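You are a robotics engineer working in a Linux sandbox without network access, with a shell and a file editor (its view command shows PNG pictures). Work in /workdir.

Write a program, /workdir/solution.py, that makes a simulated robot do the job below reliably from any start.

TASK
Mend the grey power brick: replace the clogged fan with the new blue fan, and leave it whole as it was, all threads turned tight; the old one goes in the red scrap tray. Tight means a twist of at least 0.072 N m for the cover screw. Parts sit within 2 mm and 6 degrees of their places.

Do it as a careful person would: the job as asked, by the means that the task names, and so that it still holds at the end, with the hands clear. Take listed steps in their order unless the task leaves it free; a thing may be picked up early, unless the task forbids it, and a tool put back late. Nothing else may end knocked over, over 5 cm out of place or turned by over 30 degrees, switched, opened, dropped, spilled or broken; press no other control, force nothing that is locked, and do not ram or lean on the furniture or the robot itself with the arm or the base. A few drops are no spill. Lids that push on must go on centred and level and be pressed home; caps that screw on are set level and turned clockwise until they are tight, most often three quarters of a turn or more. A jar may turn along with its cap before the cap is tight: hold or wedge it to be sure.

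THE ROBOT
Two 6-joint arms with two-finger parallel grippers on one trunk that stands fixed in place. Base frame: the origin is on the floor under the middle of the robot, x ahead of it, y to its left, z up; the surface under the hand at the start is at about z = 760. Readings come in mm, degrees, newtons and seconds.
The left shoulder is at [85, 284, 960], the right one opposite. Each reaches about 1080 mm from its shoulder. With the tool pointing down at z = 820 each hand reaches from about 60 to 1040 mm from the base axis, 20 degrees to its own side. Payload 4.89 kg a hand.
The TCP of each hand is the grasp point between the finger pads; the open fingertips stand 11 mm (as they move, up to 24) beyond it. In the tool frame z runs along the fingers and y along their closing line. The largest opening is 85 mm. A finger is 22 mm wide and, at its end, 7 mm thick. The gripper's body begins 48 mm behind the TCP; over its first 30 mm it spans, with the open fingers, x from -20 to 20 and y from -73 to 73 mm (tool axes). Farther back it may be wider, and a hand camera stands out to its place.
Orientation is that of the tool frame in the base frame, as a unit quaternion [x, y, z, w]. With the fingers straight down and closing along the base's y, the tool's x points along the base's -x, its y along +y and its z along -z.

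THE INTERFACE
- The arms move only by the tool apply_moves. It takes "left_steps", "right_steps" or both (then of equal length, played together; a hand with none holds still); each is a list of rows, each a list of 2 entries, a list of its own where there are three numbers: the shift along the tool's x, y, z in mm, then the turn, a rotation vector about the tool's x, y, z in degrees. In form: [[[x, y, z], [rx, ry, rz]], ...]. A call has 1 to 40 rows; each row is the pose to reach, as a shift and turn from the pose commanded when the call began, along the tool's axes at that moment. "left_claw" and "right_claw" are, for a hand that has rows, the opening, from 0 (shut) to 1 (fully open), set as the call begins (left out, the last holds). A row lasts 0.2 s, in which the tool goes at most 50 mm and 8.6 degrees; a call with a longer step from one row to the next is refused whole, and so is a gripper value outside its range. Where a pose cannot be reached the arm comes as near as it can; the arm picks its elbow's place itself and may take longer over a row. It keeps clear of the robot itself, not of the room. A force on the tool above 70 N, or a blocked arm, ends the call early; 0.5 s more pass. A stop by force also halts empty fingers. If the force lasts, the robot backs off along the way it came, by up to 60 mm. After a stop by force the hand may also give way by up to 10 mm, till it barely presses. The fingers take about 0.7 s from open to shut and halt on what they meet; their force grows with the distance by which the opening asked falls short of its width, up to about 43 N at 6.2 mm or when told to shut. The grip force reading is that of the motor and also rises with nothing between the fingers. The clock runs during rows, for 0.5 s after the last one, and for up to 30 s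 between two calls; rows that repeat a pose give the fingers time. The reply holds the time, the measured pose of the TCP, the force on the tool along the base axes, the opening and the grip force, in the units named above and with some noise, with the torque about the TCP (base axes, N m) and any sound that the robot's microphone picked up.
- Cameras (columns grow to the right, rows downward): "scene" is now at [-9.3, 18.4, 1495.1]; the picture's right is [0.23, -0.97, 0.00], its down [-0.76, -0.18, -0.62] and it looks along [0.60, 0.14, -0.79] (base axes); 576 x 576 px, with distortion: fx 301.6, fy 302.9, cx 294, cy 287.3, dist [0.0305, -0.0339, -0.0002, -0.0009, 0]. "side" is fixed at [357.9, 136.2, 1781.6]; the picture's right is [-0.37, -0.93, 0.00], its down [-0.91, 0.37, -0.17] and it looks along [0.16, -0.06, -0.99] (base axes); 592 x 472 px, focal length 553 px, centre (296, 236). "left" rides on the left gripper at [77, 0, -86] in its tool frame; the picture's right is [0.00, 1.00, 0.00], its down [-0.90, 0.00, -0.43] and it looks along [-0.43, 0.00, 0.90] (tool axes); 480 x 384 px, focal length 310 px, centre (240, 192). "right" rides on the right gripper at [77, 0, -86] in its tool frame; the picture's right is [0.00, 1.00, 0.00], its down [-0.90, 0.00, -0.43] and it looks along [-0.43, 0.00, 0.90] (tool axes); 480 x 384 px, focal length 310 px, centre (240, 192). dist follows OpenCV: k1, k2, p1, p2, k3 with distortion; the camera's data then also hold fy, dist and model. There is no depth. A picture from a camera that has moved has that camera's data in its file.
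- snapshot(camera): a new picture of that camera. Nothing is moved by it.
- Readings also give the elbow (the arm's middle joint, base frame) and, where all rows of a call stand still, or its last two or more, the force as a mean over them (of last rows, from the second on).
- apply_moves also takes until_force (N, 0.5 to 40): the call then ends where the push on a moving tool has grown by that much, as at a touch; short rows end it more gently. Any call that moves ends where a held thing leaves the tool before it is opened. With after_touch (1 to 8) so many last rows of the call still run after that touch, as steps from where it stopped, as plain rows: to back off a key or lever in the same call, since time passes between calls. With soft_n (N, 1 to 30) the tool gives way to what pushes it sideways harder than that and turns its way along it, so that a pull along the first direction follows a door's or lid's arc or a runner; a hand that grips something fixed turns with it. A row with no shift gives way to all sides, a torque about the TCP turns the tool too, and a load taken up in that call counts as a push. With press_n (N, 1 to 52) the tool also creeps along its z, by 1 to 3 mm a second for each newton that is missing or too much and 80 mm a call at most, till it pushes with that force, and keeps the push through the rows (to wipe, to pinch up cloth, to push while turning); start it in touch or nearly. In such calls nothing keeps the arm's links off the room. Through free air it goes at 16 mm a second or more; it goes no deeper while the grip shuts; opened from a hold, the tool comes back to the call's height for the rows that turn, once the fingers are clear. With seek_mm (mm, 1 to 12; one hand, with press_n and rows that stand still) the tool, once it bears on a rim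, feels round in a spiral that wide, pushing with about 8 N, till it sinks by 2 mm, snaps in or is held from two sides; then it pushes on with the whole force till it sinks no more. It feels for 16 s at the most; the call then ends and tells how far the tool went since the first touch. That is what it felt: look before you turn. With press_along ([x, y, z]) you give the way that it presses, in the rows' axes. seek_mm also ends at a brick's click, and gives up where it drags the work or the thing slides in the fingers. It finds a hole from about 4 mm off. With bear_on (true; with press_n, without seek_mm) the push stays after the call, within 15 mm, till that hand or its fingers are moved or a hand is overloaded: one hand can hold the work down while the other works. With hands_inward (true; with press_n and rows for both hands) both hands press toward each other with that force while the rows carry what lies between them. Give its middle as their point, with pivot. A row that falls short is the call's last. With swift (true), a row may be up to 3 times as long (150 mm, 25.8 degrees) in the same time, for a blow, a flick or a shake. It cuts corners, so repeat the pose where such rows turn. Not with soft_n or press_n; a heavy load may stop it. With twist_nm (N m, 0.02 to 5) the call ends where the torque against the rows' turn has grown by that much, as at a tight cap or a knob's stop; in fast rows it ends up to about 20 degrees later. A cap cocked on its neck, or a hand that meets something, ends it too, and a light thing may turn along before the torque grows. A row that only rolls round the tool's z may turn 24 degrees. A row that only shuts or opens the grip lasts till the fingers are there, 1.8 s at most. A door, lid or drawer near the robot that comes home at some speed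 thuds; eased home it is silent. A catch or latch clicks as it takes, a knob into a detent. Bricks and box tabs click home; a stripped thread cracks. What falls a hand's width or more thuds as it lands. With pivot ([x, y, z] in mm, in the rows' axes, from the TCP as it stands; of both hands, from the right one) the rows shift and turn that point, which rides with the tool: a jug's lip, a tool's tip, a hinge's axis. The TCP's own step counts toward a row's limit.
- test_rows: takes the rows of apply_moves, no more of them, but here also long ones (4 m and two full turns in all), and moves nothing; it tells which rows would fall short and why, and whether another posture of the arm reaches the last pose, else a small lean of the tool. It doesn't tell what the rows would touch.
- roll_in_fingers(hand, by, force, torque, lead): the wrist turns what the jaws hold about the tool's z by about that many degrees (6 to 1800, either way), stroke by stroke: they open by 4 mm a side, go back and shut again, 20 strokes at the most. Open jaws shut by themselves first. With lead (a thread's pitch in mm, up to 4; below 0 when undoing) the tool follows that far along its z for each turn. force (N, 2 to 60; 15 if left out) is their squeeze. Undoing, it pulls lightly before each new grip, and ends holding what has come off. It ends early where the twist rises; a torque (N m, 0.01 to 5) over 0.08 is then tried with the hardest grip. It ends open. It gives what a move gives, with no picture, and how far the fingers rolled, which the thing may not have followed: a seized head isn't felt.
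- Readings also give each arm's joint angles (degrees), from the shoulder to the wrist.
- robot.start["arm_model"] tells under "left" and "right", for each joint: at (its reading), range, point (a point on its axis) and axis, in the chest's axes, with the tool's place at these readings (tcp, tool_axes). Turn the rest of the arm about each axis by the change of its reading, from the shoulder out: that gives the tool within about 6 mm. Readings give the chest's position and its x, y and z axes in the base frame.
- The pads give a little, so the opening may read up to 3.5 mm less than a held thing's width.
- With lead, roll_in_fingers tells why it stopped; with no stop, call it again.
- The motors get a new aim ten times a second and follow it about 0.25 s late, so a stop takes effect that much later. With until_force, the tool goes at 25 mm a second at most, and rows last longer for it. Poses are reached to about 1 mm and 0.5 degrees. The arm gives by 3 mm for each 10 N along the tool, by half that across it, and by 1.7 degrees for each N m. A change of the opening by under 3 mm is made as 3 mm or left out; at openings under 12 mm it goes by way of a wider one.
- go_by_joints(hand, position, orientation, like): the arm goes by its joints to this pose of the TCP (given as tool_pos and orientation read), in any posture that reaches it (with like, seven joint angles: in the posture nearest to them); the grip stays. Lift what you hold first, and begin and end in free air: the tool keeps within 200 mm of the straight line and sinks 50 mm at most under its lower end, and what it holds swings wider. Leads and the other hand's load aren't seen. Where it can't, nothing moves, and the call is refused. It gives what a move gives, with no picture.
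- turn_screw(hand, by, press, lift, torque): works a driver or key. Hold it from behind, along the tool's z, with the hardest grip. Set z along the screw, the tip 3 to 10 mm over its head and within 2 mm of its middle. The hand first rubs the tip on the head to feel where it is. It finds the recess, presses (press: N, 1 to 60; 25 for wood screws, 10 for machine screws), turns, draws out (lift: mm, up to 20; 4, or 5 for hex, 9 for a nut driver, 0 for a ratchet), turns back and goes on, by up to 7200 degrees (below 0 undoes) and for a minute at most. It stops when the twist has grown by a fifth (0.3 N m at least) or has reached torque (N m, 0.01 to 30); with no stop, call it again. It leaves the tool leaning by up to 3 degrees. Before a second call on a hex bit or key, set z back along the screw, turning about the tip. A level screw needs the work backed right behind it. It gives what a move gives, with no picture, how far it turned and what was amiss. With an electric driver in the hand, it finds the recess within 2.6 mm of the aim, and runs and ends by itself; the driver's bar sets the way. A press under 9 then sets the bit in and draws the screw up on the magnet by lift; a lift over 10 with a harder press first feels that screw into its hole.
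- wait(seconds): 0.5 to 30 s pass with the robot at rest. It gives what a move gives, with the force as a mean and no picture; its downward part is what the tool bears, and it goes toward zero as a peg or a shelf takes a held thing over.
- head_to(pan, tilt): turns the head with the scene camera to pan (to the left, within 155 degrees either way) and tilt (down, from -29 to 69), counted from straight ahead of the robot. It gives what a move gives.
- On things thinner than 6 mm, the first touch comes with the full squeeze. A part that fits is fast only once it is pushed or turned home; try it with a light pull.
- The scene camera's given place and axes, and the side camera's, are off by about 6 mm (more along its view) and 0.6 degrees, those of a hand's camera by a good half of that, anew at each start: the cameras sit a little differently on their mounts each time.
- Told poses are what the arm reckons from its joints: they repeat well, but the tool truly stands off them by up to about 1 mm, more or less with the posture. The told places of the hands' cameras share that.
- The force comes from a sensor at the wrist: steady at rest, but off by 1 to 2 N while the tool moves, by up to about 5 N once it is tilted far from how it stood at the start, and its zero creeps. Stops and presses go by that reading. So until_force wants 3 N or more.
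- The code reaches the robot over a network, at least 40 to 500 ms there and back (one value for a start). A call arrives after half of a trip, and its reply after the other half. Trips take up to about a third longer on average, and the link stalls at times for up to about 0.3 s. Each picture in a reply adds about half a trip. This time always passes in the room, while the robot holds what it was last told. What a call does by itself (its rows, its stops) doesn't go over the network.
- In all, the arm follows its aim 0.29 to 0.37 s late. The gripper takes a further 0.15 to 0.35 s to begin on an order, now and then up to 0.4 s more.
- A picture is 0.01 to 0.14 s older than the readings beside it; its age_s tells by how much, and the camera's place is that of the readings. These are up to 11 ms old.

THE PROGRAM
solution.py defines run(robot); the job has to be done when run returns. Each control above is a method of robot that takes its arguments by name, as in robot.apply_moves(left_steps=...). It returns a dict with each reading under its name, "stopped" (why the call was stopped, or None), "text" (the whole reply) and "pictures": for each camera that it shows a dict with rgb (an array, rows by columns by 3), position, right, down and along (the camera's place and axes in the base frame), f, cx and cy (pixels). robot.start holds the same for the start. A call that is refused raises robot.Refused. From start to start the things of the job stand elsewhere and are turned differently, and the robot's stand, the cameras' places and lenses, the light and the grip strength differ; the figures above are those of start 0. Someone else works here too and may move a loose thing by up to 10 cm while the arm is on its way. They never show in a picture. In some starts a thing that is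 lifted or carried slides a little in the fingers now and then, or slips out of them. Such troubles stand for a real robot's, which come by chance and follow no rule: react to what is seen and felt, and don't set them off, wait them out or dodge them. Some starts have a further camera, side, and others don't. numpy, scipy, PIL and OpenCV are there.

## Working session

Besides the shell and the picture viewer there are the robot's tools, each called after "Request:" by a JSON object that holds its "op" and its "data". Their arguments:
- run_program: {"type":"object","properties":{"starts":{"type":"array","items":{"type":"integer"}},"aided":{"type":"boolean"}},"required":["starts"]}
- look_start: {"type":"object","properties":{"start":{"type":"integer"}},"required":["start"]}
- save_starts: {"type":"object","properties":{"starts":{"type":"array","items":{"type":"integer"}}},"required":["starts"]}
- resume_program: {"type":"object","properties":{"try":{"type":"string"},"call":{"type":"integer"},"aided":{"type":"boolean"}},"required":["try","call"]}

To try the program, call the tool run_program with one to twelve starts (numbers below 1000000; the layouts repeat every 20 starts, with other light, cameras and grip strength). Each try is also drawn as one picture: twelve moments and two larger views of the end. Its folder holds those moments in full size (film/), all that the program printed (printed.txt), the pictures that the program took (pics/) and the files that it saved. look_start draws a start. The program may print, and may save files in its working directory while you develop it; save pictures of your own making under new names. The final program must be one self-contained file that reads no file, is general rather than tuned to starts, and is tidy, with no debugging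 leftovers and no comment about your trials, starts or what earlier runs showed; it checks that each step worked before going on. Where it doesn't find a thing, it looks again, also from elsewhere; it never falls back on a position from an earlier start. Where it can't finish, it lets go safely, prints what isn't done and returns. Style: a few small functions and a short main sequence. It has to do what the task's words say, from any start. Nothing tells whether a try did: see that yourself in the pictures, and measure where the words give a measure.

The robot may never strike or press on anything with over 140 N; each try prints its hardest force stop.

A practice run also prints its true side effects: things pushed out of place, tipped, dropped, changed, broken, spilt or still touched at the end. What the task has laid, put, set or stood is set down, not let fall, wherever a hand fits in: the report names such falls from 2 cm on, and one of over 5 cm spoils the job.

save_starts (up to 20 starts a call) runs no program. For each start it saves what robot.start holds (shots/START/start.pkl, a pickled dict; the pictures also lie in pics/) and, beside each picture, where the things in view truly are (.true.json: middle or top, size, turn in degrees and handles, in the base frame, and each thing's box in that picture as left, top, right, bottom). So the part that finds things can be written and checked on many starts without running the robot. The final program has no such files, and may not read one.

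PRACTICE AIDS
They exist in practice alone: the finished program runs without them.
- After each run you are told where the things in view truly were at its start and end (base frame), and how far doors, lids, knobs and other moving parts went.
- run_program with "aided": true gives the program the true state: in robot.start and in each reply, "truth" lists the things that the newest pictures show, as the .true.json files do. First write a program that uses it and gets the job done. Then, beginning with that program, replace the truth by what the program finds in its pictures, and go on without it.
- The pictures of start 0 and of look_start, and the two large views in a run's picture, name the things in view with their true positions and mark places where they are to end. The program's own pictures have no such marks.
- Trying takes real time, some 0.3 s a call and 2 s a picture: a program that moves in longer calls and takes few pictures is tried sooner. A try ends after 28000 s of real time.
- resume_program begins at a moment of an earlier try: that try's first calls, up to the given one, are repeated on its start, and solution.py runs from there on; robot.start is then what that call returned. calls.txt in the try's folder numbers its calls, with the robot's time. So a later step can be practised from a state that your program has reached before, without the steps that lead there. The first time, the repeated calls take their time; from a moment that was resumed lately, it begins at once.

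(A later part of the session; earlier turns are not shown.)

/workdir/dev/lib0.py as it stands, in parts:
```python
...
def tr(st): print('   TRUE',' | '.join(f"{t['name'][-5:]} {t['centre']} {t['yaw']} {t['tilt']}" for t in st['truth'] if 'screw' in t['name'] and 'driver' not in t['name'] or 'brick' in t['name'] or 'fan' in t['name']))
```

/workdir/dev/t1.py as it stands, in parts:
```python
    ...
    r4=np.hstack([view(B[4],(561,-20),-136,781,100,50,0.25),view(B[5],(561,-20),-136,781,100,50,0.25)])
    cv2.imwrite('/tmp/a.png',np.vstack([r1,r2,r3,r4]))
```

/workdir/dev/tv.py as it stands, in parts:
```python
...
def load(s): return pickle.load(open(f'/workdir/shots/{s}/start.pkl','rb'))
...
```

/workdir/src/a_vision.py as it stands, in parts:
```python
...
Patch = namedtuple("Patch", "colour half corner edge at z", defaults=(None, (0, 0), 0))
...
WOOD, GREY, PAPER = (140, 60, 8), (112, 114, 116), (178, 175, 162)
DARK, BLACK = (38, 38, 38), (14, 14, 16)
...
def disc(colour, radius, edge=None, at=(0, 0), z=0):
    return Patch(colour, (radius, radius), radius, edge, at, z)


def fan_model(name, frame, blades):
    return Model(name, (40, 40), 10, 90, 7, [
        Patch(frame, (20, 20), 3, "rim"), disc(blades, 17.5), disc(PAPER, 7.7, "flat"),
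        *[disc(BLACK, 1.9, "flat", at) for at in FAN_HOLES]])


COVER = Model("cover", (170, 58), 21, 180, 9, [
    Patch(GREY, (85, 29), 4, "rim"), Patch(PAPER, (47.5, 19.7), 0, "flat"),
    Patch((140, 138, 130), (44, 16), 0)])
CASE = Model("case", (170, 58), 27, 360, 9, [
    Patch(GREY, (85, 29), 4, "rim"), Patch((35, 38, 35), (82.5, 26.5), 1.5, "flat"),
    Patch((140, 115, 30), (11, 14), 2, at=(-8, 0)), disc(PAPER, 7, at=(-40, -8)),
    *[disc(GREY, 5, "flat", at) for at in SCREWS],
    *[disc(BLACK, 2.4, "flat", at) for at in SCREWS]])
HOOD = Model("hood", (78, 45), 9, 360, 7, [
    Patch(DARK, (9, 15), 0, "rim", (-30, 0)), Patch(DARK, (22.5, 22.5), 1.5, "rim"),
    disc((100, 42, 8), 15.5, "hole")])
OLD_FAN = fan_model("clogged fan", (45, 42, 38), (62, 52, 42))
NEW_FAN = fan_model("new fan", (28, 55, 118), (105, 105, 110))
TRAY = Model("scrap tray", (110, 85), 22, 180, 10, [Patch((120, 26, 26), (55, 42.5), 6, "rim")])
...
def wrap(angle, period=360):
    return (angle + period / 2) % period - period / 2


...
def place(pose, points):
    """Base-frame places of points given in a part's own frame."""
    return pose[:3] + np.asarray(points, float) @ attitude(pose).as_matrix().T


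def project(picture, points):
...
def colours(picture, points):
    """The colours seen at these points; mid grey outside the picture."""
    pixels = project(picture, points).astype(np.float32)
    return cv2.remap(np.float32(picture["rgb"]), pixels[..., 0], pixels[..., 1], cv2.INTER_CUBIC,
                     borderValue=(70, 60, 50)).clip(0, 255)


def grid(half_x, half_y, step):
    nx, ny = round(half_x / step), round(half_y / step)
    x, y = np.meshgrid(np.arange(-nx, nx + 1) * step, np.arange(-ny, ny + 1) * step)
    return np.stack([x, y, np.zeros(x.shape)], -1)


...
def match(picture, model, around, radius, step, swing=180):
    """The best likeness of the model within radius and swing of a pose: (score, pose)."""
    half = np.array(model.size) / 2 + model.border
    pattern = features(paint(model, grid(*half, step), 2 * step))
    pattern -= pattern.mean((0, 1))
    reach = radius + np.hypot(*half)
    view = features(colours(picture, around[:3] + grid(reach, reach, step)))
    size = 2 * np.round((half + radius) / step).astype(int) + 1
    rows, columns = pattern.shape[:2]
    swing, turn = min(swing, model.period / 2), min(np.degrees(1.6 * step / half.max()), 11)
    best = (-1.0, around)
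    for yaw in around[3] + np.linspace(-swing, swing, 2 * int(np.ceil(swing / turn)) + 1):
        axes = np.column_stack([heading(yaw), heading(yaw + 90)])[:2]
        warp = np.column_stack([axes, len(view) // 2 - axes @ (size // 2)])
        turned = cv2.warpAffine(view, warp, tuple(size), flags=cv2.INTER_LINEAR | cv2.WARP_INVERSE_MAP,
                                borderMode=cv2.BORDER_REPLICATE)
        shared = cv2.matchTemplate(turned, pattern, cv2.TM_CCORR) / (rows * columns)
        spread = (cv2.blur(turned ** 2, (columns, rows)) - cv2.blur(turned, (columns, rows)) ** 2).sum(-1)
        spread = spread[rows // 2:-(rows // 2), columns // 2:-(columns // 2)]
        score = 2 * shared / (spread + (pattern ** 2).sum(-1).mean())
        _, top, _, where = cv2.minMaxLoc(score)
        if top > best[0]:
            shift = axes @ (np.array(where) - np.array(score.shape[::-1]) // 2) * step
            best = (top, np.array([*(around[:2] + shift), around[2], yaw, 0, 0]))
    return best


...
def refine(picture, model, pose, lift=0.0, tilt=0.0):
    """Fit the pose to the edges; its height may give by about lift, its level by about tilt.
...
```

```bash
cd /workdir; python3 - <<'EOF'
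import re
s=open('src/a_vision.py').read()
s=s.replace('Patch(PAPER, (47.5, 19.7), 0, "flat")','Patch(PAPER, (48, 20), 0, "flat")').replace('(170, 58), 27, 360','(170, 58), 28.5, 360').replace('(82.5, 26.5), 1.5','(82, 26), 1.5').replace('disc(GREY, 5, ','disc(GREY, 5.3, ').replace('disc(BLACK, 2.4','disc(BLACK, 2.5').replace('disc(PAPER, 7.7','disc(PAPER, 7.85')
s=s.replace('(78, 45), 9, 360','(78, 45), 8.5, 360').replace('Patch(DARK, (22.5, 22.5), 1.5, "rim"),','Patch(DARK, (22.9, 22.6), 1.5, "rim"),').replace('15.5, "hole"','15.8, "hole"')
open('src/a_vision.py','w').write(s)
EOF
cat > dev/t4.py <<'EOF'
import sys; sys.path.insert(0,'dev')
from t2 import *
import a_vision as V
cam=sys.argv[1]
for s in range(20):
    st=pickle.load(open(f'shots/{s}/start.pkl','rb')); T={}
    for f in glob.glob(f'shots/{s}/pics/*.true.json'):
        d=json.load(open(f)); d=d if isinstance(d,list) else d['things']
        for t in d: T[t['name']]=t
    line=f'{s:2d} '; t0=time.time()
    for M,name,z,step in ((COVER,'brick cover',808,4),(NEW_FAN,'new blue fan',770,3),(TRAY,'red scrap tray',782,5)):
        pic=st['pictures'][cam]; tr=np.array(T[name]['centre'])
        sc,q=match(pic,M,np.array([550,100,z,0,0,0.]),750,step)
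        e=np.hypot(*(q[:2]-tr[:2]))
        # blank the true one to get the best false score
        p2=dict(pic,rgb=pic['rgb'].copy()); u=project(pic,tr+grid(M.size[0]*.6,M.size[0]*.6,2).reshape(-1,3)); u=u[(np.abs(u)<3000).all(1)]
        cv2.fillConvexPoly(p2['rgb'],cv2.convexHull(np.int32(u)),(140,60,8))
        s2,q2=match(p2,M,np.array([550,100,z,0,0,0.]),750,step)
        line+=f"| {sc:.2f} e{e:4.0f} a{wrap(q[3]-T[name]['yaw'],M.period):4.0f} false {s2:.2f} ({q2[0]:5.0f},{q2[1]:5.0f})"
    print(line,f'{time.time()-t0:.0f}s',flush=True)
EOF
python3 dev/t4.py scene
```

```text
 0 | 0.66 e   3 a   2 false 0.57 (  483, -217)| 0.78 e   5 a   4 false 0.56 (  768, -335)| 0.74 e   6 a  -0 false 0.34 (  738, -394) 5s
 1 | 0.67 e   7 a   3 false 0.60 (  558, -364)| 0.77 e   7 a  -2 false 0.55 (  849, -415)| 0.64 e   5 a   1 false 0.29 (  112,  183) 6s
 2 | 0.63 e  16 a   2 false 0.61 ( 1027, -141)| 0.73 e   7 a   5 false 0.50 ( 1303,  -88)| 0.62 e  17 a  -1 false 0.27 ( 1022,  898) 5s
 3 | 0.70 e  31 a   1 false 0.57 (  470, -362)| 0.80 e  30 a  -4 false 0.55 (  747, -410)| 0.78 e  25 a   3 false 0.33 ( 1223,  449) 5s
 4 | 0.67 e  18 a   4 false 0.52 (  984, -276)| 0.70 e  13 a -13 false 0.45 (  757,   43)| 0.55 e   8 a -89 false 0.33 (  744,   33) 5s
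 5 | 0.71 e  12 a  -0 false 0.59 (  495, -357)| 0.85 e   7 a  -1 false 0.54 (  779, -409)| 0.65 e   6 a  -1 false 0.31 (  747, -468) 4s
 6 | 0.66 e   1 a   4 false 0.60 (  527, -327)| 0.78 e   3 a  -4 false 0.54 (  817, -375)| 0.64 e  10 a   4 false 0.33 (  783, -435) 5s
 7 | 0.65 e  13 a   2 false 0.59 (  493, -366)| 0.78 e   7 a   5 false 0.56 (  778, -418)| 0.68 e   8 a  -1 false 0.34 (  746, -479) 5s
 8 | 0.84 e   8 a   1 false 0.58 (  513, -184)| 0.80 e   8 a   2 false 0.56 (  807, -299)| 0.66 e   8 a   1 false 0.32 (  774, -359) 4s
 9 | 0.66 e  12 a  -2 false 0.59 (  552, -280)| 0.83 e   8 a   4 false 0.58 (  782, -402)| 0.62 e  10 a  -3 false 0.33 ( 1291,  487) 5s
10 | 0.71 e  15 a   0 false 0.56 (  565, -253)| 0.77 e  24 a   2 false 0.52 (  790, -373)| 0.66 e  15 a   0 false 0.32 (  762, -429) 5s
11 | 0.67 e  11 a   2 false 0.59 (  607, -344)| 0.76 e  11 a  -2 false 0.53 (  840, -470)| 0.64 e  13 a   3 false 0.29 (  -37,  492) 5s
12 | 0.69 e  10 a   2 false 0.59 (  615, -293)| 0.80 e   9 a  -1 false 0.54 (  847, -413)| 0.76 e   6 a   2 false 0.30 (  816, -469) 5s
13 | 0.65 e  26 a  -1 false 0.53 ( 1007,  107)| 0.71 e  23 a   2 false 0.49 (  909,  -64)| 0.59 e  30 a  -1 false 0.31 (  807,  -12) 6s
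14 | 0.68 e   3 a  -1 false 0.57 (  554, -350)| 0.81 e   5 a  -5 false 0.58 (  836, -403)| 0.78 e   5 a  -0 false 0.30 (  803, -457) 6s
15 | 0.70 e  12 a   1 false 0.58 (  521, -181)| 0.83 e   8 a   6 false 0.54 (  813, -295)| 0.68 e   7 a  -2 false 0.33 ( 1395, -464) 5s
16 | 0.67 e   9 a   1 false 0.59 (  558, -370)| 0.77 e   6 a   1 false 0.54 (  847, -420)| 0.60 e   5 a  -2 false 0.29 (  811, -478) 4s
17 | 0.65 e  19 a   0 false 0.52 ( 1061,  197)| 0.72 e  27 a   3 false 0.52 ( 1256, -195)| 0.58 e  36 a  -3 false 0.30 (  993,  768) 5s
18 | 0.76 e   7 a  -2 false 0.58 (  618, -284)| 0.78 e   3 a   3 false 0.52 ( 1349,  487)| 0.68 e   4 a  -1 false 0.27 (  811, -463) 6s
19 | 0.58 e 565 a  85 false 0.58 (  596,  139)| 0.78 e  11 a  -3 false 0.52 (  586,   34)| 0.62 e   9 a  -3 false 0.32 ( 1216,  342) 6s
```

```bash
cd /workdir; python3 - <<'EOF'
s=open('src/a_vision.py').read()
old=s[s.index("        shared = cv2.matchTemplate"):s.index("        _, top, _, where")]
new='''        shared = cv2.matchTemplate(turned, pattern, cv2.TM_CCORR) / (rows * columns)
        mean, square = (cv2.blur(a, (columns, rows))[rows // 2:-(rows // 2), columns // 2:-(columns // 2)]
                        for a in (turned, turned ** 2))
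        spread = (square - mean ** 2).sum(-1) + (pattern ** 2).sum(-1).mean()
        score = 2 * shared / (spread + ((mean - tint)[..., :2] ** 2).sum(-1))
'''
s=s.replace(old,new).replace("    pattern -= pattern.mean((0, 1))\n","    tint = pattern.mean((0, 1))\n    pattern -= tint\n")
open('src/a_vision.py','w').write(s)
EOF
python3 dev/t4.py scene | cut -c1-170 & 
cat > dev/t5.py <<'EOF'
import sys; sys.path.insert(0,'dev')
from t2 import *
ims=[]
for s in range(20):
    st=pickle.load(open(f'shots/{s}/start.pkl','rb')); T={}
    for f in glob.glob(f'shots/{s}/pics/*.true.json'):
        d=json.load(open(f)); d=d if isinstance(d,list) else d['things']
        for t in d: T[t['name']]=t
    t=T['brick cover']; q=np.array([*t['centre'][:2],808,t['yaw'],0,0]); 
    r=[match(st['pictures'][c],COVER,q,30,2,8) for c in ('left','right')]; k=int(np.argmax([a[0] for a in r])); pic=st['pictures'][('left','right')[k]]
    ag,q=refine(pic,COVER,r[k][1],lift=5)
    im=colours(pic,place(q,grid(100,40,0.5)))[::-1,:,::-1].astype(np.uint8).copy(); cv2.putText(im,f'{s} {r[k][0]:.2f} {ag:.2f}',(3,14),0,0.5,(0,255,255),1); ims.append(im)
cv2.imwrite('/tmp/a.png',np.vstack([np.hstack(ims[i:i+4]) for i in range(0,20,4)]))
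EOF
python3 dev/t5.py; wait
```

```text
 0 | 0.63 e   3 a   2 false 0.50 (  488, -292)| 0.73 e   5 a   4 false 0.55 (  767, -336)| 0.66 e   6 a  -0 false 0.19 (  600,  202) 7s
 1 | 0.62 e   7 a   3 false 0.53 (  558, -364)| 0.70 e   7 a  -2 false 0.54 (  849, -415)| 0.60 e  10 a   1 false 0.20 (  602,  112) 7s
 2 | 0.62 e  16 a   2 false 0.57 ( 1027, -137)| 0.68 e   7 a   5 false 0.48 ( 1303,  -88)| 0.60 e  17 a  -1 false 0.19 (  750,  206) 7s
 3 | 0.65 e  31 a   1 false 0.51 (  750,  -12)| 0.75 e  30 a  -4 false 0.55 (  747, -410)| 0.70 e  25 a   3 false 0.20 (  529,  152) 6s
 4 | 0.60 e  20 a  -0 false 0.48 ( 1102,  223)| 0.65 e  13 a -13 false 0.44 (  757,   43)| 0.50 e   8 a -89 false 0.22 (  744,   33) 6s
 5 | 0.69 e  16 a  -0 false 0.54 (  553, -285)| 0.82 e   7 a  -1 false 0.53 (  779, -409)| 0.62 e   6 a  -1 false 0.16 (  617,  134) 6s
 6 | 0.62 e   5 a   0 false 0.53 (  527, -327)| 0.74 e   3 a  -4 false 0.53 (  817, -375)| 0.57 e  10 a   4 false 0.16 (  625,  184) 6s
 7 | 0.62 e  13 a   2 false 0.52 (  493, -366)| 0.73 e   7 a   5 false 0.56 (  778, -418)| 0.63 e   8 a  -1 false 0.16 (  558,  -20) 7s
 8 | 0.81 e  10 a   1 false 0.52 (  519, -256)| 0.75 e   8 a   2 false 0.55 (  807, -299)| 0.61 e   8 a   1 false 0.17 (  570,  244) 6s
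 9 | 0.59 e  16 a   2 false 0.50 (  495, -357)| 0.78 e   8 a   4 false 0.58 (  782, -402)| 0.58 e  10 a  -3 false 0.19 (  600,  202) 6s
10 | 0.69 e  15 a   0 false 0.50 (  510, -328)| 0.72 e  24 a   2 false 0.52 (  790, -373)| 0.61 e  15 a   0 false 0.19 (  564,  115) 6s
11 | 0.63 e  11 a   2 false 0.53 (  610, -341)| 0.71 e  11 a  -2 false 0.53 (  840, -470)| 0.60 e  16 a   3 false 0.20 (  621,  104) 7s
12 | 0.65 e   7 a   2 false 0.53 (  618, -290)| 0.77 e   9 a  -1 false 0.54 (  847, -413)| 0.74 e   6 a   2 false 0.18 (  638,  150) 7s
13 | 0.61 e  29 a  -1 false 0.51 ( 1007,  107)| 0.69 e  23 a   2 false 0.45 ( 1240,  664)| 0.56 e  30 a  -1 false 0.22 (  807,  -12) 7s
14 | 0.65 e   3 a  -1 false 0.52 (  612, -279)| 0.78 e   5 a  -5 false 0.58 (  836, -403)| 0.77 e   5 a  -0 false 0.15 (  659,  150) 6s
15 | 0.66 e  13 a   1 false 0.50 (  593, -245)| 0.81 e   8 a   6 false 0.54 (  813, -295)| 0.65 e   7 a  -2 false 0.18 (  647,  253) 5s
16 | 0.63 e   9 a   1 false 0.54 (  615, -293)| 0.74 e   6 a   1 false 0.53 (  847, -422)| 0.58 e   5 a  -2 false 0.20 (  613,  129) 5s
17 | 0.63 e  19 a   0 false 0.52 ( 1061,  197)| 0.71 e  27 a   3 false 0.50 ( 1256, -195)| 0.58 e  36 a  -3 false 0.20 (  751,   55) 5s
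18 | 0.74 e  10 a  -2 false 0.52 (  560, -356)| 0.74 e   3 a   3 false 0.50 (  847, -405)| 0.68 e   4 a  -1 false 0.17 (  646,  155) 5s
19 | 0.54 e 565 a  85 false 0.54 (  596,  139)| 0.74 e  11 a  -3 false 0.45 (  954,  452)| 0.60 e   9 a  -3 false 0.16 ( 1206,  341) 5s
```

View /tmp/a.png

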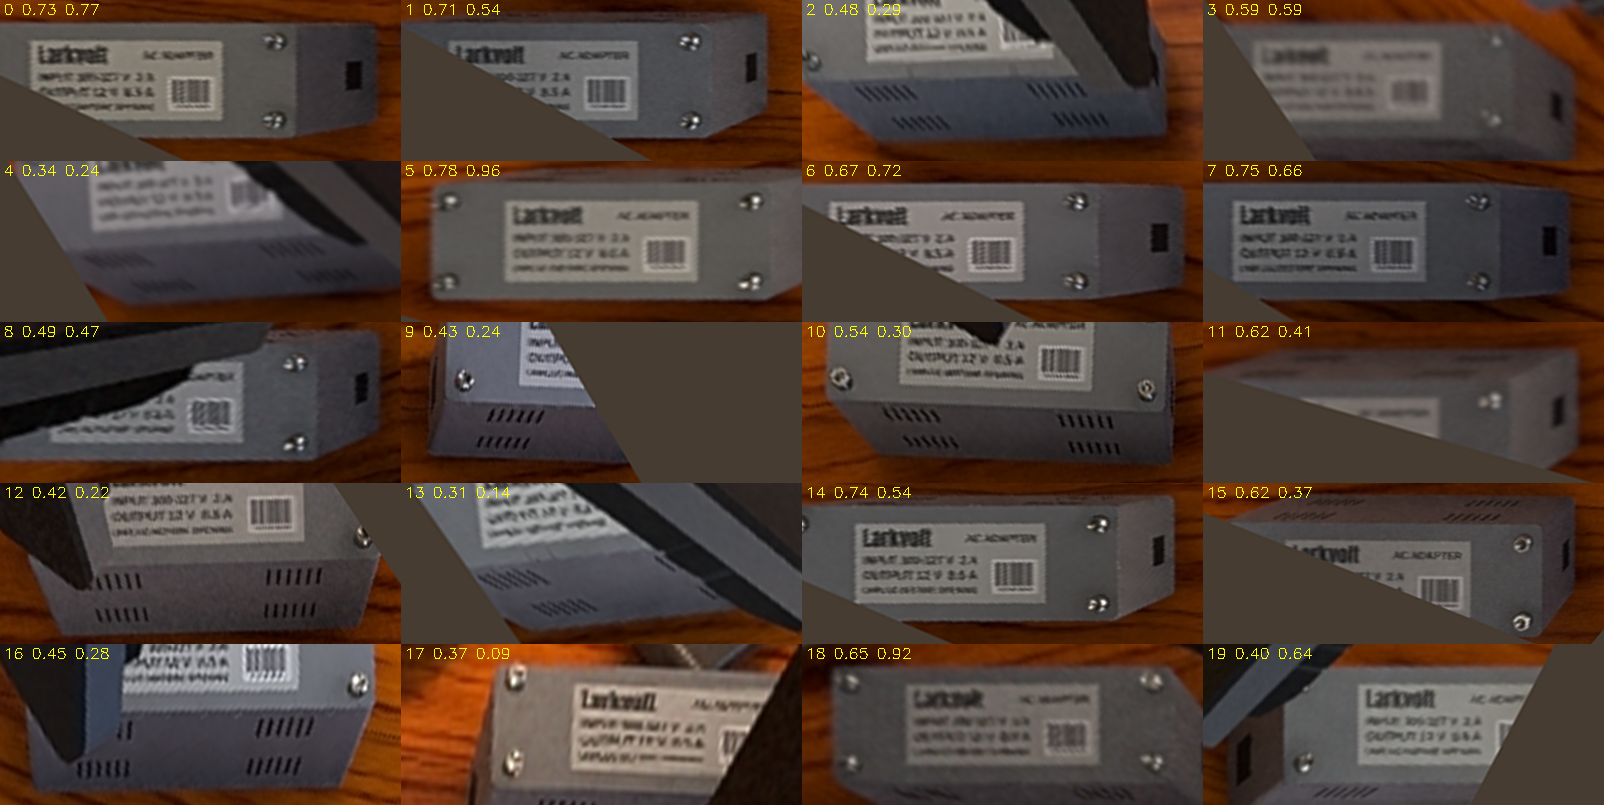

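```bash
cd /workdir; ls; ls dev src; cat src/a_vision.py
```

```text
dev
pics
runs
shots
solution.py
src
start0
dev:
a.png
e1.py
e2.py
lib0.py
m_scene_0.png
m_scene_12.png
m_scene_18.png
m_scene_6.png
m_side_0.png
m_side_12.png
m_side_18.png
m_side_6.png
mk.py
mont.py
summ.py
t1.py
t2.py
t3.py
t4.py
t5.py
tv.py

src:
a_vision.py
"""Replace the clogged fan of the grey power brick. Lengths are in mm, angles in degrees.

A part's pose is [x, y, z, yaw, pitch, roll] of the middle of its top face.
"""
from collections import namedtuple

import cv2
import numpy as np
from scipy.optimize import least_squares
from scipy.spatial.transform import Rotation

# ---------------------------------------------------------------- what the parts look like

# A rounded rectangle on a part. Its edge is "flat" (seen from all sides), "rim" or "hole"
# (true only where the wall below it faces away from the camera) or None (too vague to measure).
Patch = namedtuple("Patch", "colour half corner edge at z", defaults=(None, (0, 0), 0))
Model = namedtuple("Model", "name size height period border patches")

WOOD, GREY, PAPER = (140, 60, 8), (112, 114, 116), (178, 175, 162)
DARK, BLACK = (38, 38, 38), (14, 14, 16)
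SCREWS = [(76, 20), (76, -20), (-76, -20), (-76, 20)]
FAN_HOLES = [(16, 16), (16, -16), (-16, -16), (-16, 16)]


def disc(colour, radius, edge=None, at=(0, 0), z=0):
    return Patch(colour, (radius, radius), radius, edge, at, z)


def fan_model(name, frame, blades):
    return Model(name, (40, 40), 10, 90, 7, [
        Patch(frame, (20, 20), 3, "rim"), disc(blades, 17.5), disc(PAPER, 7.85, "flat"),
        *[disc(BLACK, 1.9, "flat", at) for at in FAN_HOLES]])


COVER = Model("cover", (170, 58), 21, 180, 9, [
    Patch(GREY, (85, 29), 4, "rim"), Patch(PAPER, (48, 20), 0, "flat"),
    Patch((140, 138, 130), (44, 16), 0)])
CASE = Model("case", (170, 58), 28.5, 360, 9, [
    Patch(GREY, (85, 29), 4, "rim"), Patch((35, 38, 35), (82, 26), 1.5, "flat"),
    Patch((140, 115, 30), (11, 14), 2, at=(-8, 0)), disc(PAPER, 7, at=(-40, -8)),
    *[disc(GREY, 5.3, "flat", at) for at in SCREWS],
    *[disc(BLACK, 2.5, "flat", at) for at in SCREWS]])
HOOD = Model("hood", (78, 45), 8.5, 360, 7, [
    Patch(DARK, (9, 15), 0, "rim", (-30, 0)), Patch(DARK, (22.9, 22.6), 1.5, "rim"),
    disc((100, 42, 8), 15.8, "hole")])
OLD_FAN = fan_model("clogged fan", (45, 42, 38), (62, 52, 42))
NEW_FAN = fan_model("new fan", (28, 55, 118), (105, 105, 110))
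TRAY = Model("scrap tray", (110, 85), 22, 180, 10, [Patch((120, 26, 26), (55, 42.5), 6, "rim")])


# ---------------------------------------------------------------- seeing

def wrap(angle, period=360):
    return (angle + period / 2) % period - period / 2


def heading(yaw):
    return np.array([np.cos(np.radians(yaw)), np.sin(np.radians(yaw)), 0.0])


def attitude(pose):
    return Rotation.from_euler("ZYX", pose[3:], degrees=True)


def place(pose, points):
    """Base-frame places of points given in a part's own frame."""
    return pose[:3] + np.asarray(points, float) @ attitude(pose).as_matrix().T


def project(picture, points):
    offset = points - picture["position"]
    depth = np.maximum(offset @ picture["along"], 1.0)
    x, y = offset @ picture["right"] / depth, offset @ picture["down"] / depth
    if "dist" in picture:
        k1, k2, p1, p2, k3 = picture["dist"]
        r2 = np.minimum(x * x + y * y, 2.2)
        gain = 1 + r2 * (k1 + r2 * (k2 + r2 * k3))
        x, y = (x * gain + 2 * p1 * x * y + p2 * (r2 + 2 * x * x),
                y * gain + p1 * (r2 + 2 * y * y) + 2 * p2 * x * y)
    return np.stack([picture["cx"] + picture["f"] * x,
                     picture["cy"] + picture.get("fy", picture["f"]) * y], -1)


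def remount(picture, mount):
    """The picture with its camera shifted and turned by mount, along the camera's own axes."""
    axes = np.column_stack([picture["right"], picture["down"], picture["along"]])
    right, down, along = (axes @ Rotation.from_rotvec(mount[3:], degrees=True).as_matrix()).T
    return dict(picture, position=picture["position"] + axes @ mount[:3],
                right=right, down=down, along=along)


def colours(picture, points):
    """The colours seen at these points; mid grey outside the picture."""
    pixels = project(picture, points).astype(np.float32)
    return cv2.remap(np.float32(picture["rgb"]), pixels[..., 0], pixels[..., 1], cv2.INTER_CUBIC,
                     borderValue=(70, 60, 50)).clip(0, 255)


def grid(half_x, half_y, step):
    nx, ny = round(half_x / step), round(half_y / step)
    x, y = np.meshgrid(np.arange(-nx, nx + 1) * step, np.arange(-ny, ny + 1) * step)
    return np.stack([x, y, np.zeros(x.shape)], -1)


def features(rgb):
    """Two tints and a brightness that depend little on the light."""
    red, green, blue = np.moveaxis(np.asarray(rgb, np.float32), -1, 0)
    total = red + green + blue + 20
    return np.stack([(red - blue) / total, 1.6 * (green - blue) / total - 0.4 * (red - blue) / total,
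                     0.45 * np.log(total)], -1)


def inside(patch, points):
    """How deep the points lie inside the patch."""
    q = np.abs(points[..., :2] - patch.at) - patch.half + patch.corner
    return patch.corner - np.linalg.norm(np.maximum(q, 0), axis=-1) - np.minimum(q.max(-1), 0)


def paint(model, points, blur):
    rgb = np.zeros(points.shape) + WOOD
    for patch in model.patches:
        rgb += (patch.colour - rgb) * np.clip(0.5 + inside(patch, points) / blur, 0, 1)[..., None]
    return rgb


def match(picture, model, around, radius, step, swing=180):
    """The best likeness of the model within radius and swing of a pose: (score, pose)."""
    half = np.array(model.size) / 2 + model.border
    pattern = features(paint(model, grid(*half, step), 2 * step))
    tint = pattern.mean((0, 1))
    pattern -= tint
    reach = radius + np.hypot(*half)
    view = features(colours(picture, around[:3] + grid(reach, reach, step)))
    size = 2 * np.round((half + radius) / step).astype(int) + 1
    rows, columns = pattern.shape[:2]
    swing, turn = min(swing, model.period / 2), min(np.degrees(1.6 * step / half.max()), 11)
    best = (-1.0, around)
    for yaw in around[3] + np.linspace(-swing, swing, 2 * int(np.ceil(swing / turn)) + 1):
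        axes = np.column_stack([heading(yaw), heading(yaw + 90)])[:2]
        warp = np.column_stack([axes, len(view) // 2 - axes @ (size // 2)])
        turned = cv2.warpAffine(view, warp, tuple(size), flags=cv2.INTER_LINEAR | cv2.WARP_INVERSE_MAP,
                                borderMode=cv2.BORDER_REPLICATE)
        shared = cv2.matchTemplate(turned, pattern, cv2.TM_CCORR) / (rows * columns)
        mean, square = (cv2.blur(a, (columns, rows))[rows // 2:-(rows // 2), columns // 2:-(columns // 2)]
                        for a in (turned, turned ** 2))
        spread = (square - mean ** 2).sum(-1) + (pattern ** 2).sum(-1).mean()
        score = 2 * shared / (spread + ((mean - tint)[..., :2] ** 2).sum(-1))
        _, top, _, where = cv2.minMaxLoc(score)
        if top > best[0]:
            shift = axes @ (np.array(where) - np.array(score.shape[::-1]) // 2) * step
            best = (top, np.array([*(around[:2] + shift), around[2], yaw, 0, 0]))
    return best


def outline(model):
    """Points along the model's edges, with normals, colour steps and the side their wall faces."""
    points, normals, walls = [], [], []
    for patch in model.patches:
        if patch.edge is None:
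            continue
        straight = np.array(patch.half) - patch.corner
        arc = int(np.ceil(patch.corner * 1.5)) if patch.corner == min(patch.half) else 0
        for side in range(4):
            out, along = heading(90 * side), heading(90 * side + 90)
            middle, length = np.array([*patch.at, patch.z]), straight[(side + 1) % 2]
            spots = [(out * patch.half[side % 2] + along * t, out)
                     for t in np.arange(1 - length, length, 2.0)]
            spots += [(heading(a) * patch.corner, heading(a))
                      for a in 90 * (side + np.arange(arc) / max(arc, 1))]
            points += [middle + spot for spot, _ in spots]
            normals += [normal for _, normal in spots]
            walls += [{"flat": 0, "rim": 1, "hole": -1}[patch.edge]] * len(spots)
    points, normals, walls = np.array(points), np.array(normals), np.array(walls)
    steps = paint(model, points + 0.7 * normals, 0.1) - paint(model, points - 0.7 * normals, 0.1)
    contrast = np.linalg.norm(steps, axis=1)
    keep = contrast > 25
    return points[keep], normals[keep], steps[keep] / contrast[keep, None], walls[keep]


def trace(picture, model, pose, span):
    """Find the model's edges within span of where the pose puts them.

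    Gives the model's points, their pixels, the directions across the edges there (toward the
    brighter side) and the number of points that were looked for.
    """
    points, normals, steps, walls = outline(model)
    spots, across = place(pose, points), attitude(pose).apply(normals)
    rays = spots - picture["position"]
    away = (across * rays).sum(1) / np.linalg.norm(rays, axis=1)
    pixels = project(picture, spots)
    keep = (walls * away >= -0.01) & (pixels > 3).all(1)
    keep &= (pixels < np.array(picture["rgb"].shape[1::-1]) - 4).all(1)
    if keep.sum() < 12:
        return points[:0], pixels[:0], pixels[:0], len(points)
    points, spots, across, steps, pixels = (a[keep] for a in (points, spots, across, steps, pixels))
    pace = np.median(np.linalg.norm(rays, axis=1)) / picture["f"] / 2
    offsets = np.arange(-np.ceil(span / pace) - 2, np.ceil(span / pace) + 3) * pace
    profile = (colours(picture, spots[:, None] + offsets[:, None] * across[:, None]) * steps[:, None]).sum(-1)
    slope = cv2.GaussianBlur(np.gradient(profile, axis=1), (0, 0), 1.2, sigmaY=0.01)
    peak = (slope * (1 - 0.4 * (offsets / offsets[-1]) ** 2))[:, 1:-1].argmax(1) + 1
    before, top, after = (slope[np.arange(len(slope)), peak + i] for i in (-1, 0, 1))
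    shift = offsets[peak] + pace * np.clip(0.5 * (after - before) / (2 * top - before - after + 1e-6), -1, 1)
    tangent = project(picture, spots + np.cross([0, 0, 0.1], across)) - pixels
    facing = tangent[:, ::-1] * [1, -1] / np.linalg.norm(tangent, axis=1)[:, None]
    facing *= np.where(steps.sum(1) > 0, 1, -1)[:, None]
    found = (top > 1.5) & (top >= np.maximum(before, after))
    return points[found], project(picture, spots + shift[:, None] * across)[found], facing[found], keep.sum()


def misfit(picture, edges, pose, bleed):
    """Pixels between traced and modelled edges; bright areas may bleed over dark ones."""
    points, pixels, facing, _ = edges
    return ((project(picture, place(pose, points)) - pixels) * facing).sum(1) - bleed


def refine(picture, model, pose, lift=0.0, tilt=0.0):
    """Fit the pose to the edges; its height may give by about lift, its level by about tilt.

    Gives the share of the edges that agree, and the pose.
    """
    give = np.array([30, 30, lift + 1e-3, 30, tilt + 1e-3, tilt + 1e-3, 0.3])
    change = np.zeros(7)
    for span in (3.5, 1.8, 0.9):
        edges = trace(picture, model, pose + (change * give)[:6], span)
        if len(edges[0]) < 12:
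            return 0.0, pose

        def errors(c):
            return np.append(misfit(picture, edges, pose + (c * give)[:6], c[6] * give[6]), 0.5 * c)
        change = least_squares(errors, change, loss="cauchy", f_scale=0.5 * span, x_scale="jac").x
    return (np.abs(errors(change)[:-7]) < 0.7).sum() / edges[3], pose + (change * give)[:6]


def calibrate(pictures, model, pose):
    """The mount that makes one hand's pictures of a part agree, the part's pose and the agreement."""
    traced = []
    for picture in pictures:
        own = refine(picture, model, match(picture, model, pose, 12, 1.5, 4)[1], lift=5, tilt=0.5)[1]
        traced.append(trace(picture, model, own, 0.9))

    def errors(c):
        moved = pose + [c[6], c[7], 0, c[8], 0, 0]
        return np.concatenate([misfit(remount(picture, c[:6]), edges, moved, c[9])
                               for picture, edges in zip(pictures, traced)] + [c[:3] / 10, c[3:6]])
    change = np.zeros(10)
    for scale in (5, 0.4):
        change = least_squares(errors, change, loss="cauchy", f_scale=scale).x
    agreement = (np.abs(errors(change)[:-6]) < 0.7).sum() / sum(edges[3] for edges in traced)
    return change[:6], pose + [change[6], change[7], 0, change[8], 0, 0], agreement
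```

```bash
cd /workdir; cat dev/lib0.py; cat dev/e2.py; cat dev/t2.py; cat dev/t4.py; cat dev/mk.py
```

```text
import numpy as np, cv2, pickle, os, time
from scipy.spatial.transform import Rotation as Rot
np.set_printoptions(precision=2,suppress=True,linewidth=160)
T0=time.time()
def down(yaw, pitch=0):
    return Rot.from_euler('z',yaw,degrees=True)*Rot.from_quat([0,1,0,0])*Rot.from_euler('y',pitch,degrees=True)
def ext(w): return 24-(56.9-np.sqrt(57.15**2-(w/2-5.5)**2))
def wrap(a,m=360): return (a+m/2)%m-m/2
class Arm:
    def __init__(s,robot,side,st):
        s.robot,s.side,s.st=robot,side,st; s.sg=1 if side=='left' else -1
        s.base=np.array([60.,420*s.sg])
    @property
    def p(s): return np.array(s.st['r'][s.side+'_tool_pos'],float)
    @property
    def R(s): return Rot.from_quat(s.st['r'][s.side+'_orientation'])
    @property
    def yaw(s):
        j=s.get('joint angles'); y0=s.sg*(j[6]-j[0]); y=s.R.apply([0,1,0])
        return y0+wrap(np.degrees(np.arctan2(-y[0],y[1]))-y0)
    def heading(s,p):
        d=np.array(p[:2])-s.base
        return np.degrees(np.arctan2(d[1],d[0])+s.sg*np.arcsin(134/np.linalg.norm(d)))
    def get(s,k): return s.st['r'][s.side+'_'+k]
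    def call(s,name,**kw):
        r=getattr(s.robot,name)(**kw)
        if 'time_s' in r: s.st['r']=r
        if 'truth' in r and r['truth']: s.st['truth']=r['truth']
        return r
    def rows(s,rows,claw=None,**kw):
        kw[s.side+'_steps']=[[list(map(float,a)),list(map(float,b))] for a,b in rows]
        if claw is not None: kw[s.side+'_claw']=float(np.clip(claw/85,0,1))
        return s.call('apply_moves',**kw)
    def go(s,p=None,yaw=None,step=45,turn=8.4,claw=None,hold=0,pre=0,pitch=0,**kw):
        p0,y0,R0=s.p,s.yaw,s.R
        p=p0 if p is None else np.array(p,float); yaw=y0 if yaw is None else yaw
        tilt=(down(y0).inv()*R0).as_rotvec(degrees=True); t1=np.array([0,pitch,0.])
        n=int(max(1,np.ceil(np.linalg.norm(p-p0)/step),np.ceil((abs(yaw-y0)+np.linalg.norm(tilt-t1))/turn)))
        rows=[((0,0,0),(0,0,0))]*pre
        for i in range(1,n+1):
            f=i/n
            Rt=down(y0+f*(yaw-y0))*Rot.from_rotvec(tilt*(1-f)+t1*f,degrees=True)
            rows.append((R0.inv().apply(p-p0)*f,(R0.inv()*Rt).as_rotvec(degrees=True)))
        return s.rows(rows+rows[-1:]*hold,claw,**kw)
    def roll(s,by,rise=0,step=24,claw=None,pre=0,hold=0,**kw):
        n=int(np.ceil(abs(by)/step))
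        rows=[((0,0,0),(0,0,0))]*pre+[((0,0,-rise*i/n),(0,0,by*i/n)) for i in range(1,n+1)]
        return s.rows(rows+rows[-1:]*hold,claw,**kw)
    def grip(s,mm,n=1): return s.rows([((0,0,0),(0,0,0))]*n,mm)
    def show(s,tag=''):
        r=s.st['r']; z=s.R.apply([0,0,1])
        print(f"{tag} t {r['time_s']} real {time.time()-T0:.0f} p",s.p,f"yaw {s.yaw:.1f} j7 {s.get('joint angles')[6]} tilt",np.degrees(z[:2]),'F',s.get('contact_force'),'T',s.get('torque'),'op',s.get('opening'),'gf',s.get('grasp_force'),(r['stopped'] or '')[:90], {k:v for k,v in r.items() if not k.startswith(('left','right','chest','head','stopped')) and k not in ('time_s','text','pictures','truth','arm_model')} or '',flush=True)
    def snap(s,cam=None):
        return s.call('snapshot',camera=cam or s.side)['pictures'][cam or s.side]
def things(truth,name):
    return [t for t in truth if t['name']==name]
def tr(st): print('   TRUE',' | '.join(f"{t['name'][-5:]} {t['centre']} {t['yaw']} {t['tilt']}" for t in st['truth'] if 'screw' in t['name'] and 'driver' not in t['name'] or 'brick' in t['name'] or 'fan' in t['name']))
def rel(st,s):
    a=[t['yaw'] for t in st['truth'] if t['name']=='cover screw' and np.hypot(*(np.array(t['centre'][:2])-s))<10]
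    b=[t['yaw'] for t in st['truth'] if 'grey' in t['name']]
    return (a[0]-b[0])%360 if a else None
def run(robot):
    st={'r':robot.start,'truth':robot.start.get('truth')}
    L=Arm(robot,'left',st); R=Arm(robot,'right',st)
    s=np.array([719.,147])
    def step(by,t=None,stp=2):
        L.roll(by,step=stp,**({'twist_nm':t} if t else {})); T=L.get('torque')[2]; L.call('wait',seconds=0.5); L.snap()
        print(f"{by} {t} -> yaw {L.yaw:.1f} rel {rel(st,s)} T {T} {L.get('torque')[2]}",flush=True)
    L.call('wait',seconds=0.5)
    for t in (0.02,0.03,0.04,0.05,0.06,0.08,0.1):
        step(40,t,1)
    for t in (0.02,0.04,0.06,0.08,0.1,0.12):
        step(-10,t,1)
import sys,time; sys.path.insert(0,'dev'); sys.path.insert(0,'src')
from a_vision import *
import json,glob,pickle
np.set_printoptions(precision=2,suppress=True,linewidth=160)
def loadpic(f):
    d=json.load(open(f[:-4]+'.json')); d={k:(np.array(v,float) if isinstance(v,list) else v) for k,v in d.items()}; d['rgb']=cv2.imread(f)[...,::-1].copy(); return d
def P(run,n,cam='left'): return loadpic(glob.glob(f'runs/{run:03d}_*/pics/{n:03d}_{cam}.png')[0])
def draw(pic,model,pose,sc=3):
    im=cv2.resize(pic['rgb'][...,::-1],None,fx=sc,fy=sc,interpolation=cv2.INTER_CUBIC)
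    for u in project(pic,place(pose,outline(model)[0])): cv2.circle(im,tuple(np.int32((u+.5)*sc)),1,(0,255,0),-1)
    for u in trace(pic,model,pose,0.9)[1]: cv2.circle(im,tuple(np.int32((u+.5)*sc)),1,(255,0,255),-1)
    return im
if __name__=='__main__':
    pics=[P(16,n) for n in (263,265,267,269,271,274)]
    t=time.time(); m,pose,ag=calibrate(pics,NEW_FAN,np.array([681,106,770,23,0,0.])); print(m,pose,ag,time.time()-t)
    for p in pics: print(*refine(remount(p,m),NEW_FAN,pose,lift=5))
    print('cover')
    for n,c,z in ((358,(761,214),808),(360,(761,214),808),(329,(561,-20),781),(331,(561,-20),781),(336,(561,-20),781)):
        p=remount(P(20,n),m); s,q=match(p,COVER,np.array([*c,z,-130,0,0.]),30,2); print(n,s,q,*refine(p,COVER,q),*refine(p,COVER,q,lift=5))
    print('case')
    for r,n in ((20,325),(20,327),(15,229),(15,251),(15,253),(15,255)):
        p=remount(P(r,n),m); s,q=match(p,CASE,np.array([761,214,787,-130,0,0.]),30,2); print(n,s,q,*refine(p,CASE,q),*refine(p,CASE,q,lift=5))
    print('hood')
    for r,n in ((15,227),(15,246),(17,292),(17,297),(17,299)):
        p=remount(P(r,n),m); s,q=match(p,HOOD,np.array([853,334,769,-130,0,0.]),30,1.5); print(n,s,q,*refine(p,HOOD,q),*refine(p,HOOD,q,lift=5))
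    np.save('/tmp/m0.npy',m)
import sys; sys.path.insert(0,'dev')
from t2 import *
import a_vision as V
cam=sys.argv[1]
for s in range(20):
    st=pickle.load(open(f'shots/{s}/start.pkl','rb')); T={}
    for f in glob.glob(f'shots/{s}/pics/*.true.json'):
        d=json.load(open(f)); d=d if isinstance(d,list) else d['things']
        for t in d: T[t['name']]=t
    line=f'{s:2d} '; t0=time.time()
    for M,name,z,step in ((COVER,'brick cover',808,4),(NEW_FAN,'new blue fan',770,3),(TRAY,'red scrap tray',782,5)):
        pic=st['pictures'][cam]; tr=np.array(T[name]['centre'])
        sc,q=match(pic,M,np.array([550,100,z,0,0,0.]),750,step)
        e=np.hypot(*(q[:2]-tr[:2]))
        # blank the true one to get the best false score
        p2=dict(pic,rgb=pic['rgb'].copy()); u=project(pic,tr+grid(M.size[0]*.6,M.size[0]*.6,2).reshape(-1,3)); u=u[(np.abs(u)<3000).all(1)]
        cv2.fillConvexPoly(p2['rgb'],cv2.convexHull(np.int32(u)),(140,60,8))
        s2,q2=match(p2,M,np.array([550,100,z,0,0,0.]),750,step)
        line+=f"| {sc:.2f} e{e:4.0f} a{wrap(q[3]-T[name]['yaw'],M.period):4.0f} false {s2:.2f} ({q2[0]:5.0f},{q2[1]:5.0f})"
    print(line,f'{time.time()-t0:.0f}s',flush=True)
import sys,cv2,numpy as np,glob
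# usage: mk.py out scale cols files...
out,sc,cols=sys.argv[1],float(sys.argv[2]),int(sys.argv[3])
ims=[]
for f in sys.argv[4:]:
    crop=None
    if '@' in f: f,c=f.split('@'); crop=list(map(int,c.split(',')))
    im=cv2.imread(f)
    if crop: im=im[crop[1]:crop[3],crop[0]:crop[2]]
    im=cv2.resize(im,None,fx=sc,fy=sc,interpolation=cv2.INTER_CUBIC if sc>1 else cv2.INTER_AREA)
    cv2.putText(im,f.split('/')[-1][:-4],(3,14),0,0.5,(0,255,255),1); ims.append(im)
H=max(i.shape[0] for i in ims);W=max(i.shape[1] for i in ims)
rows=(len(ims)+cols-1)//cols
M=np.zeros((rows*H,cols*W,3),np.uint8)
for k,i in enumerate(ims): M[k//cols*H:k//cols*H+i.shape[0],k%cols*W:k%cols*W+i.shape[1]]=i
cv2.imwrite(out,M)
```

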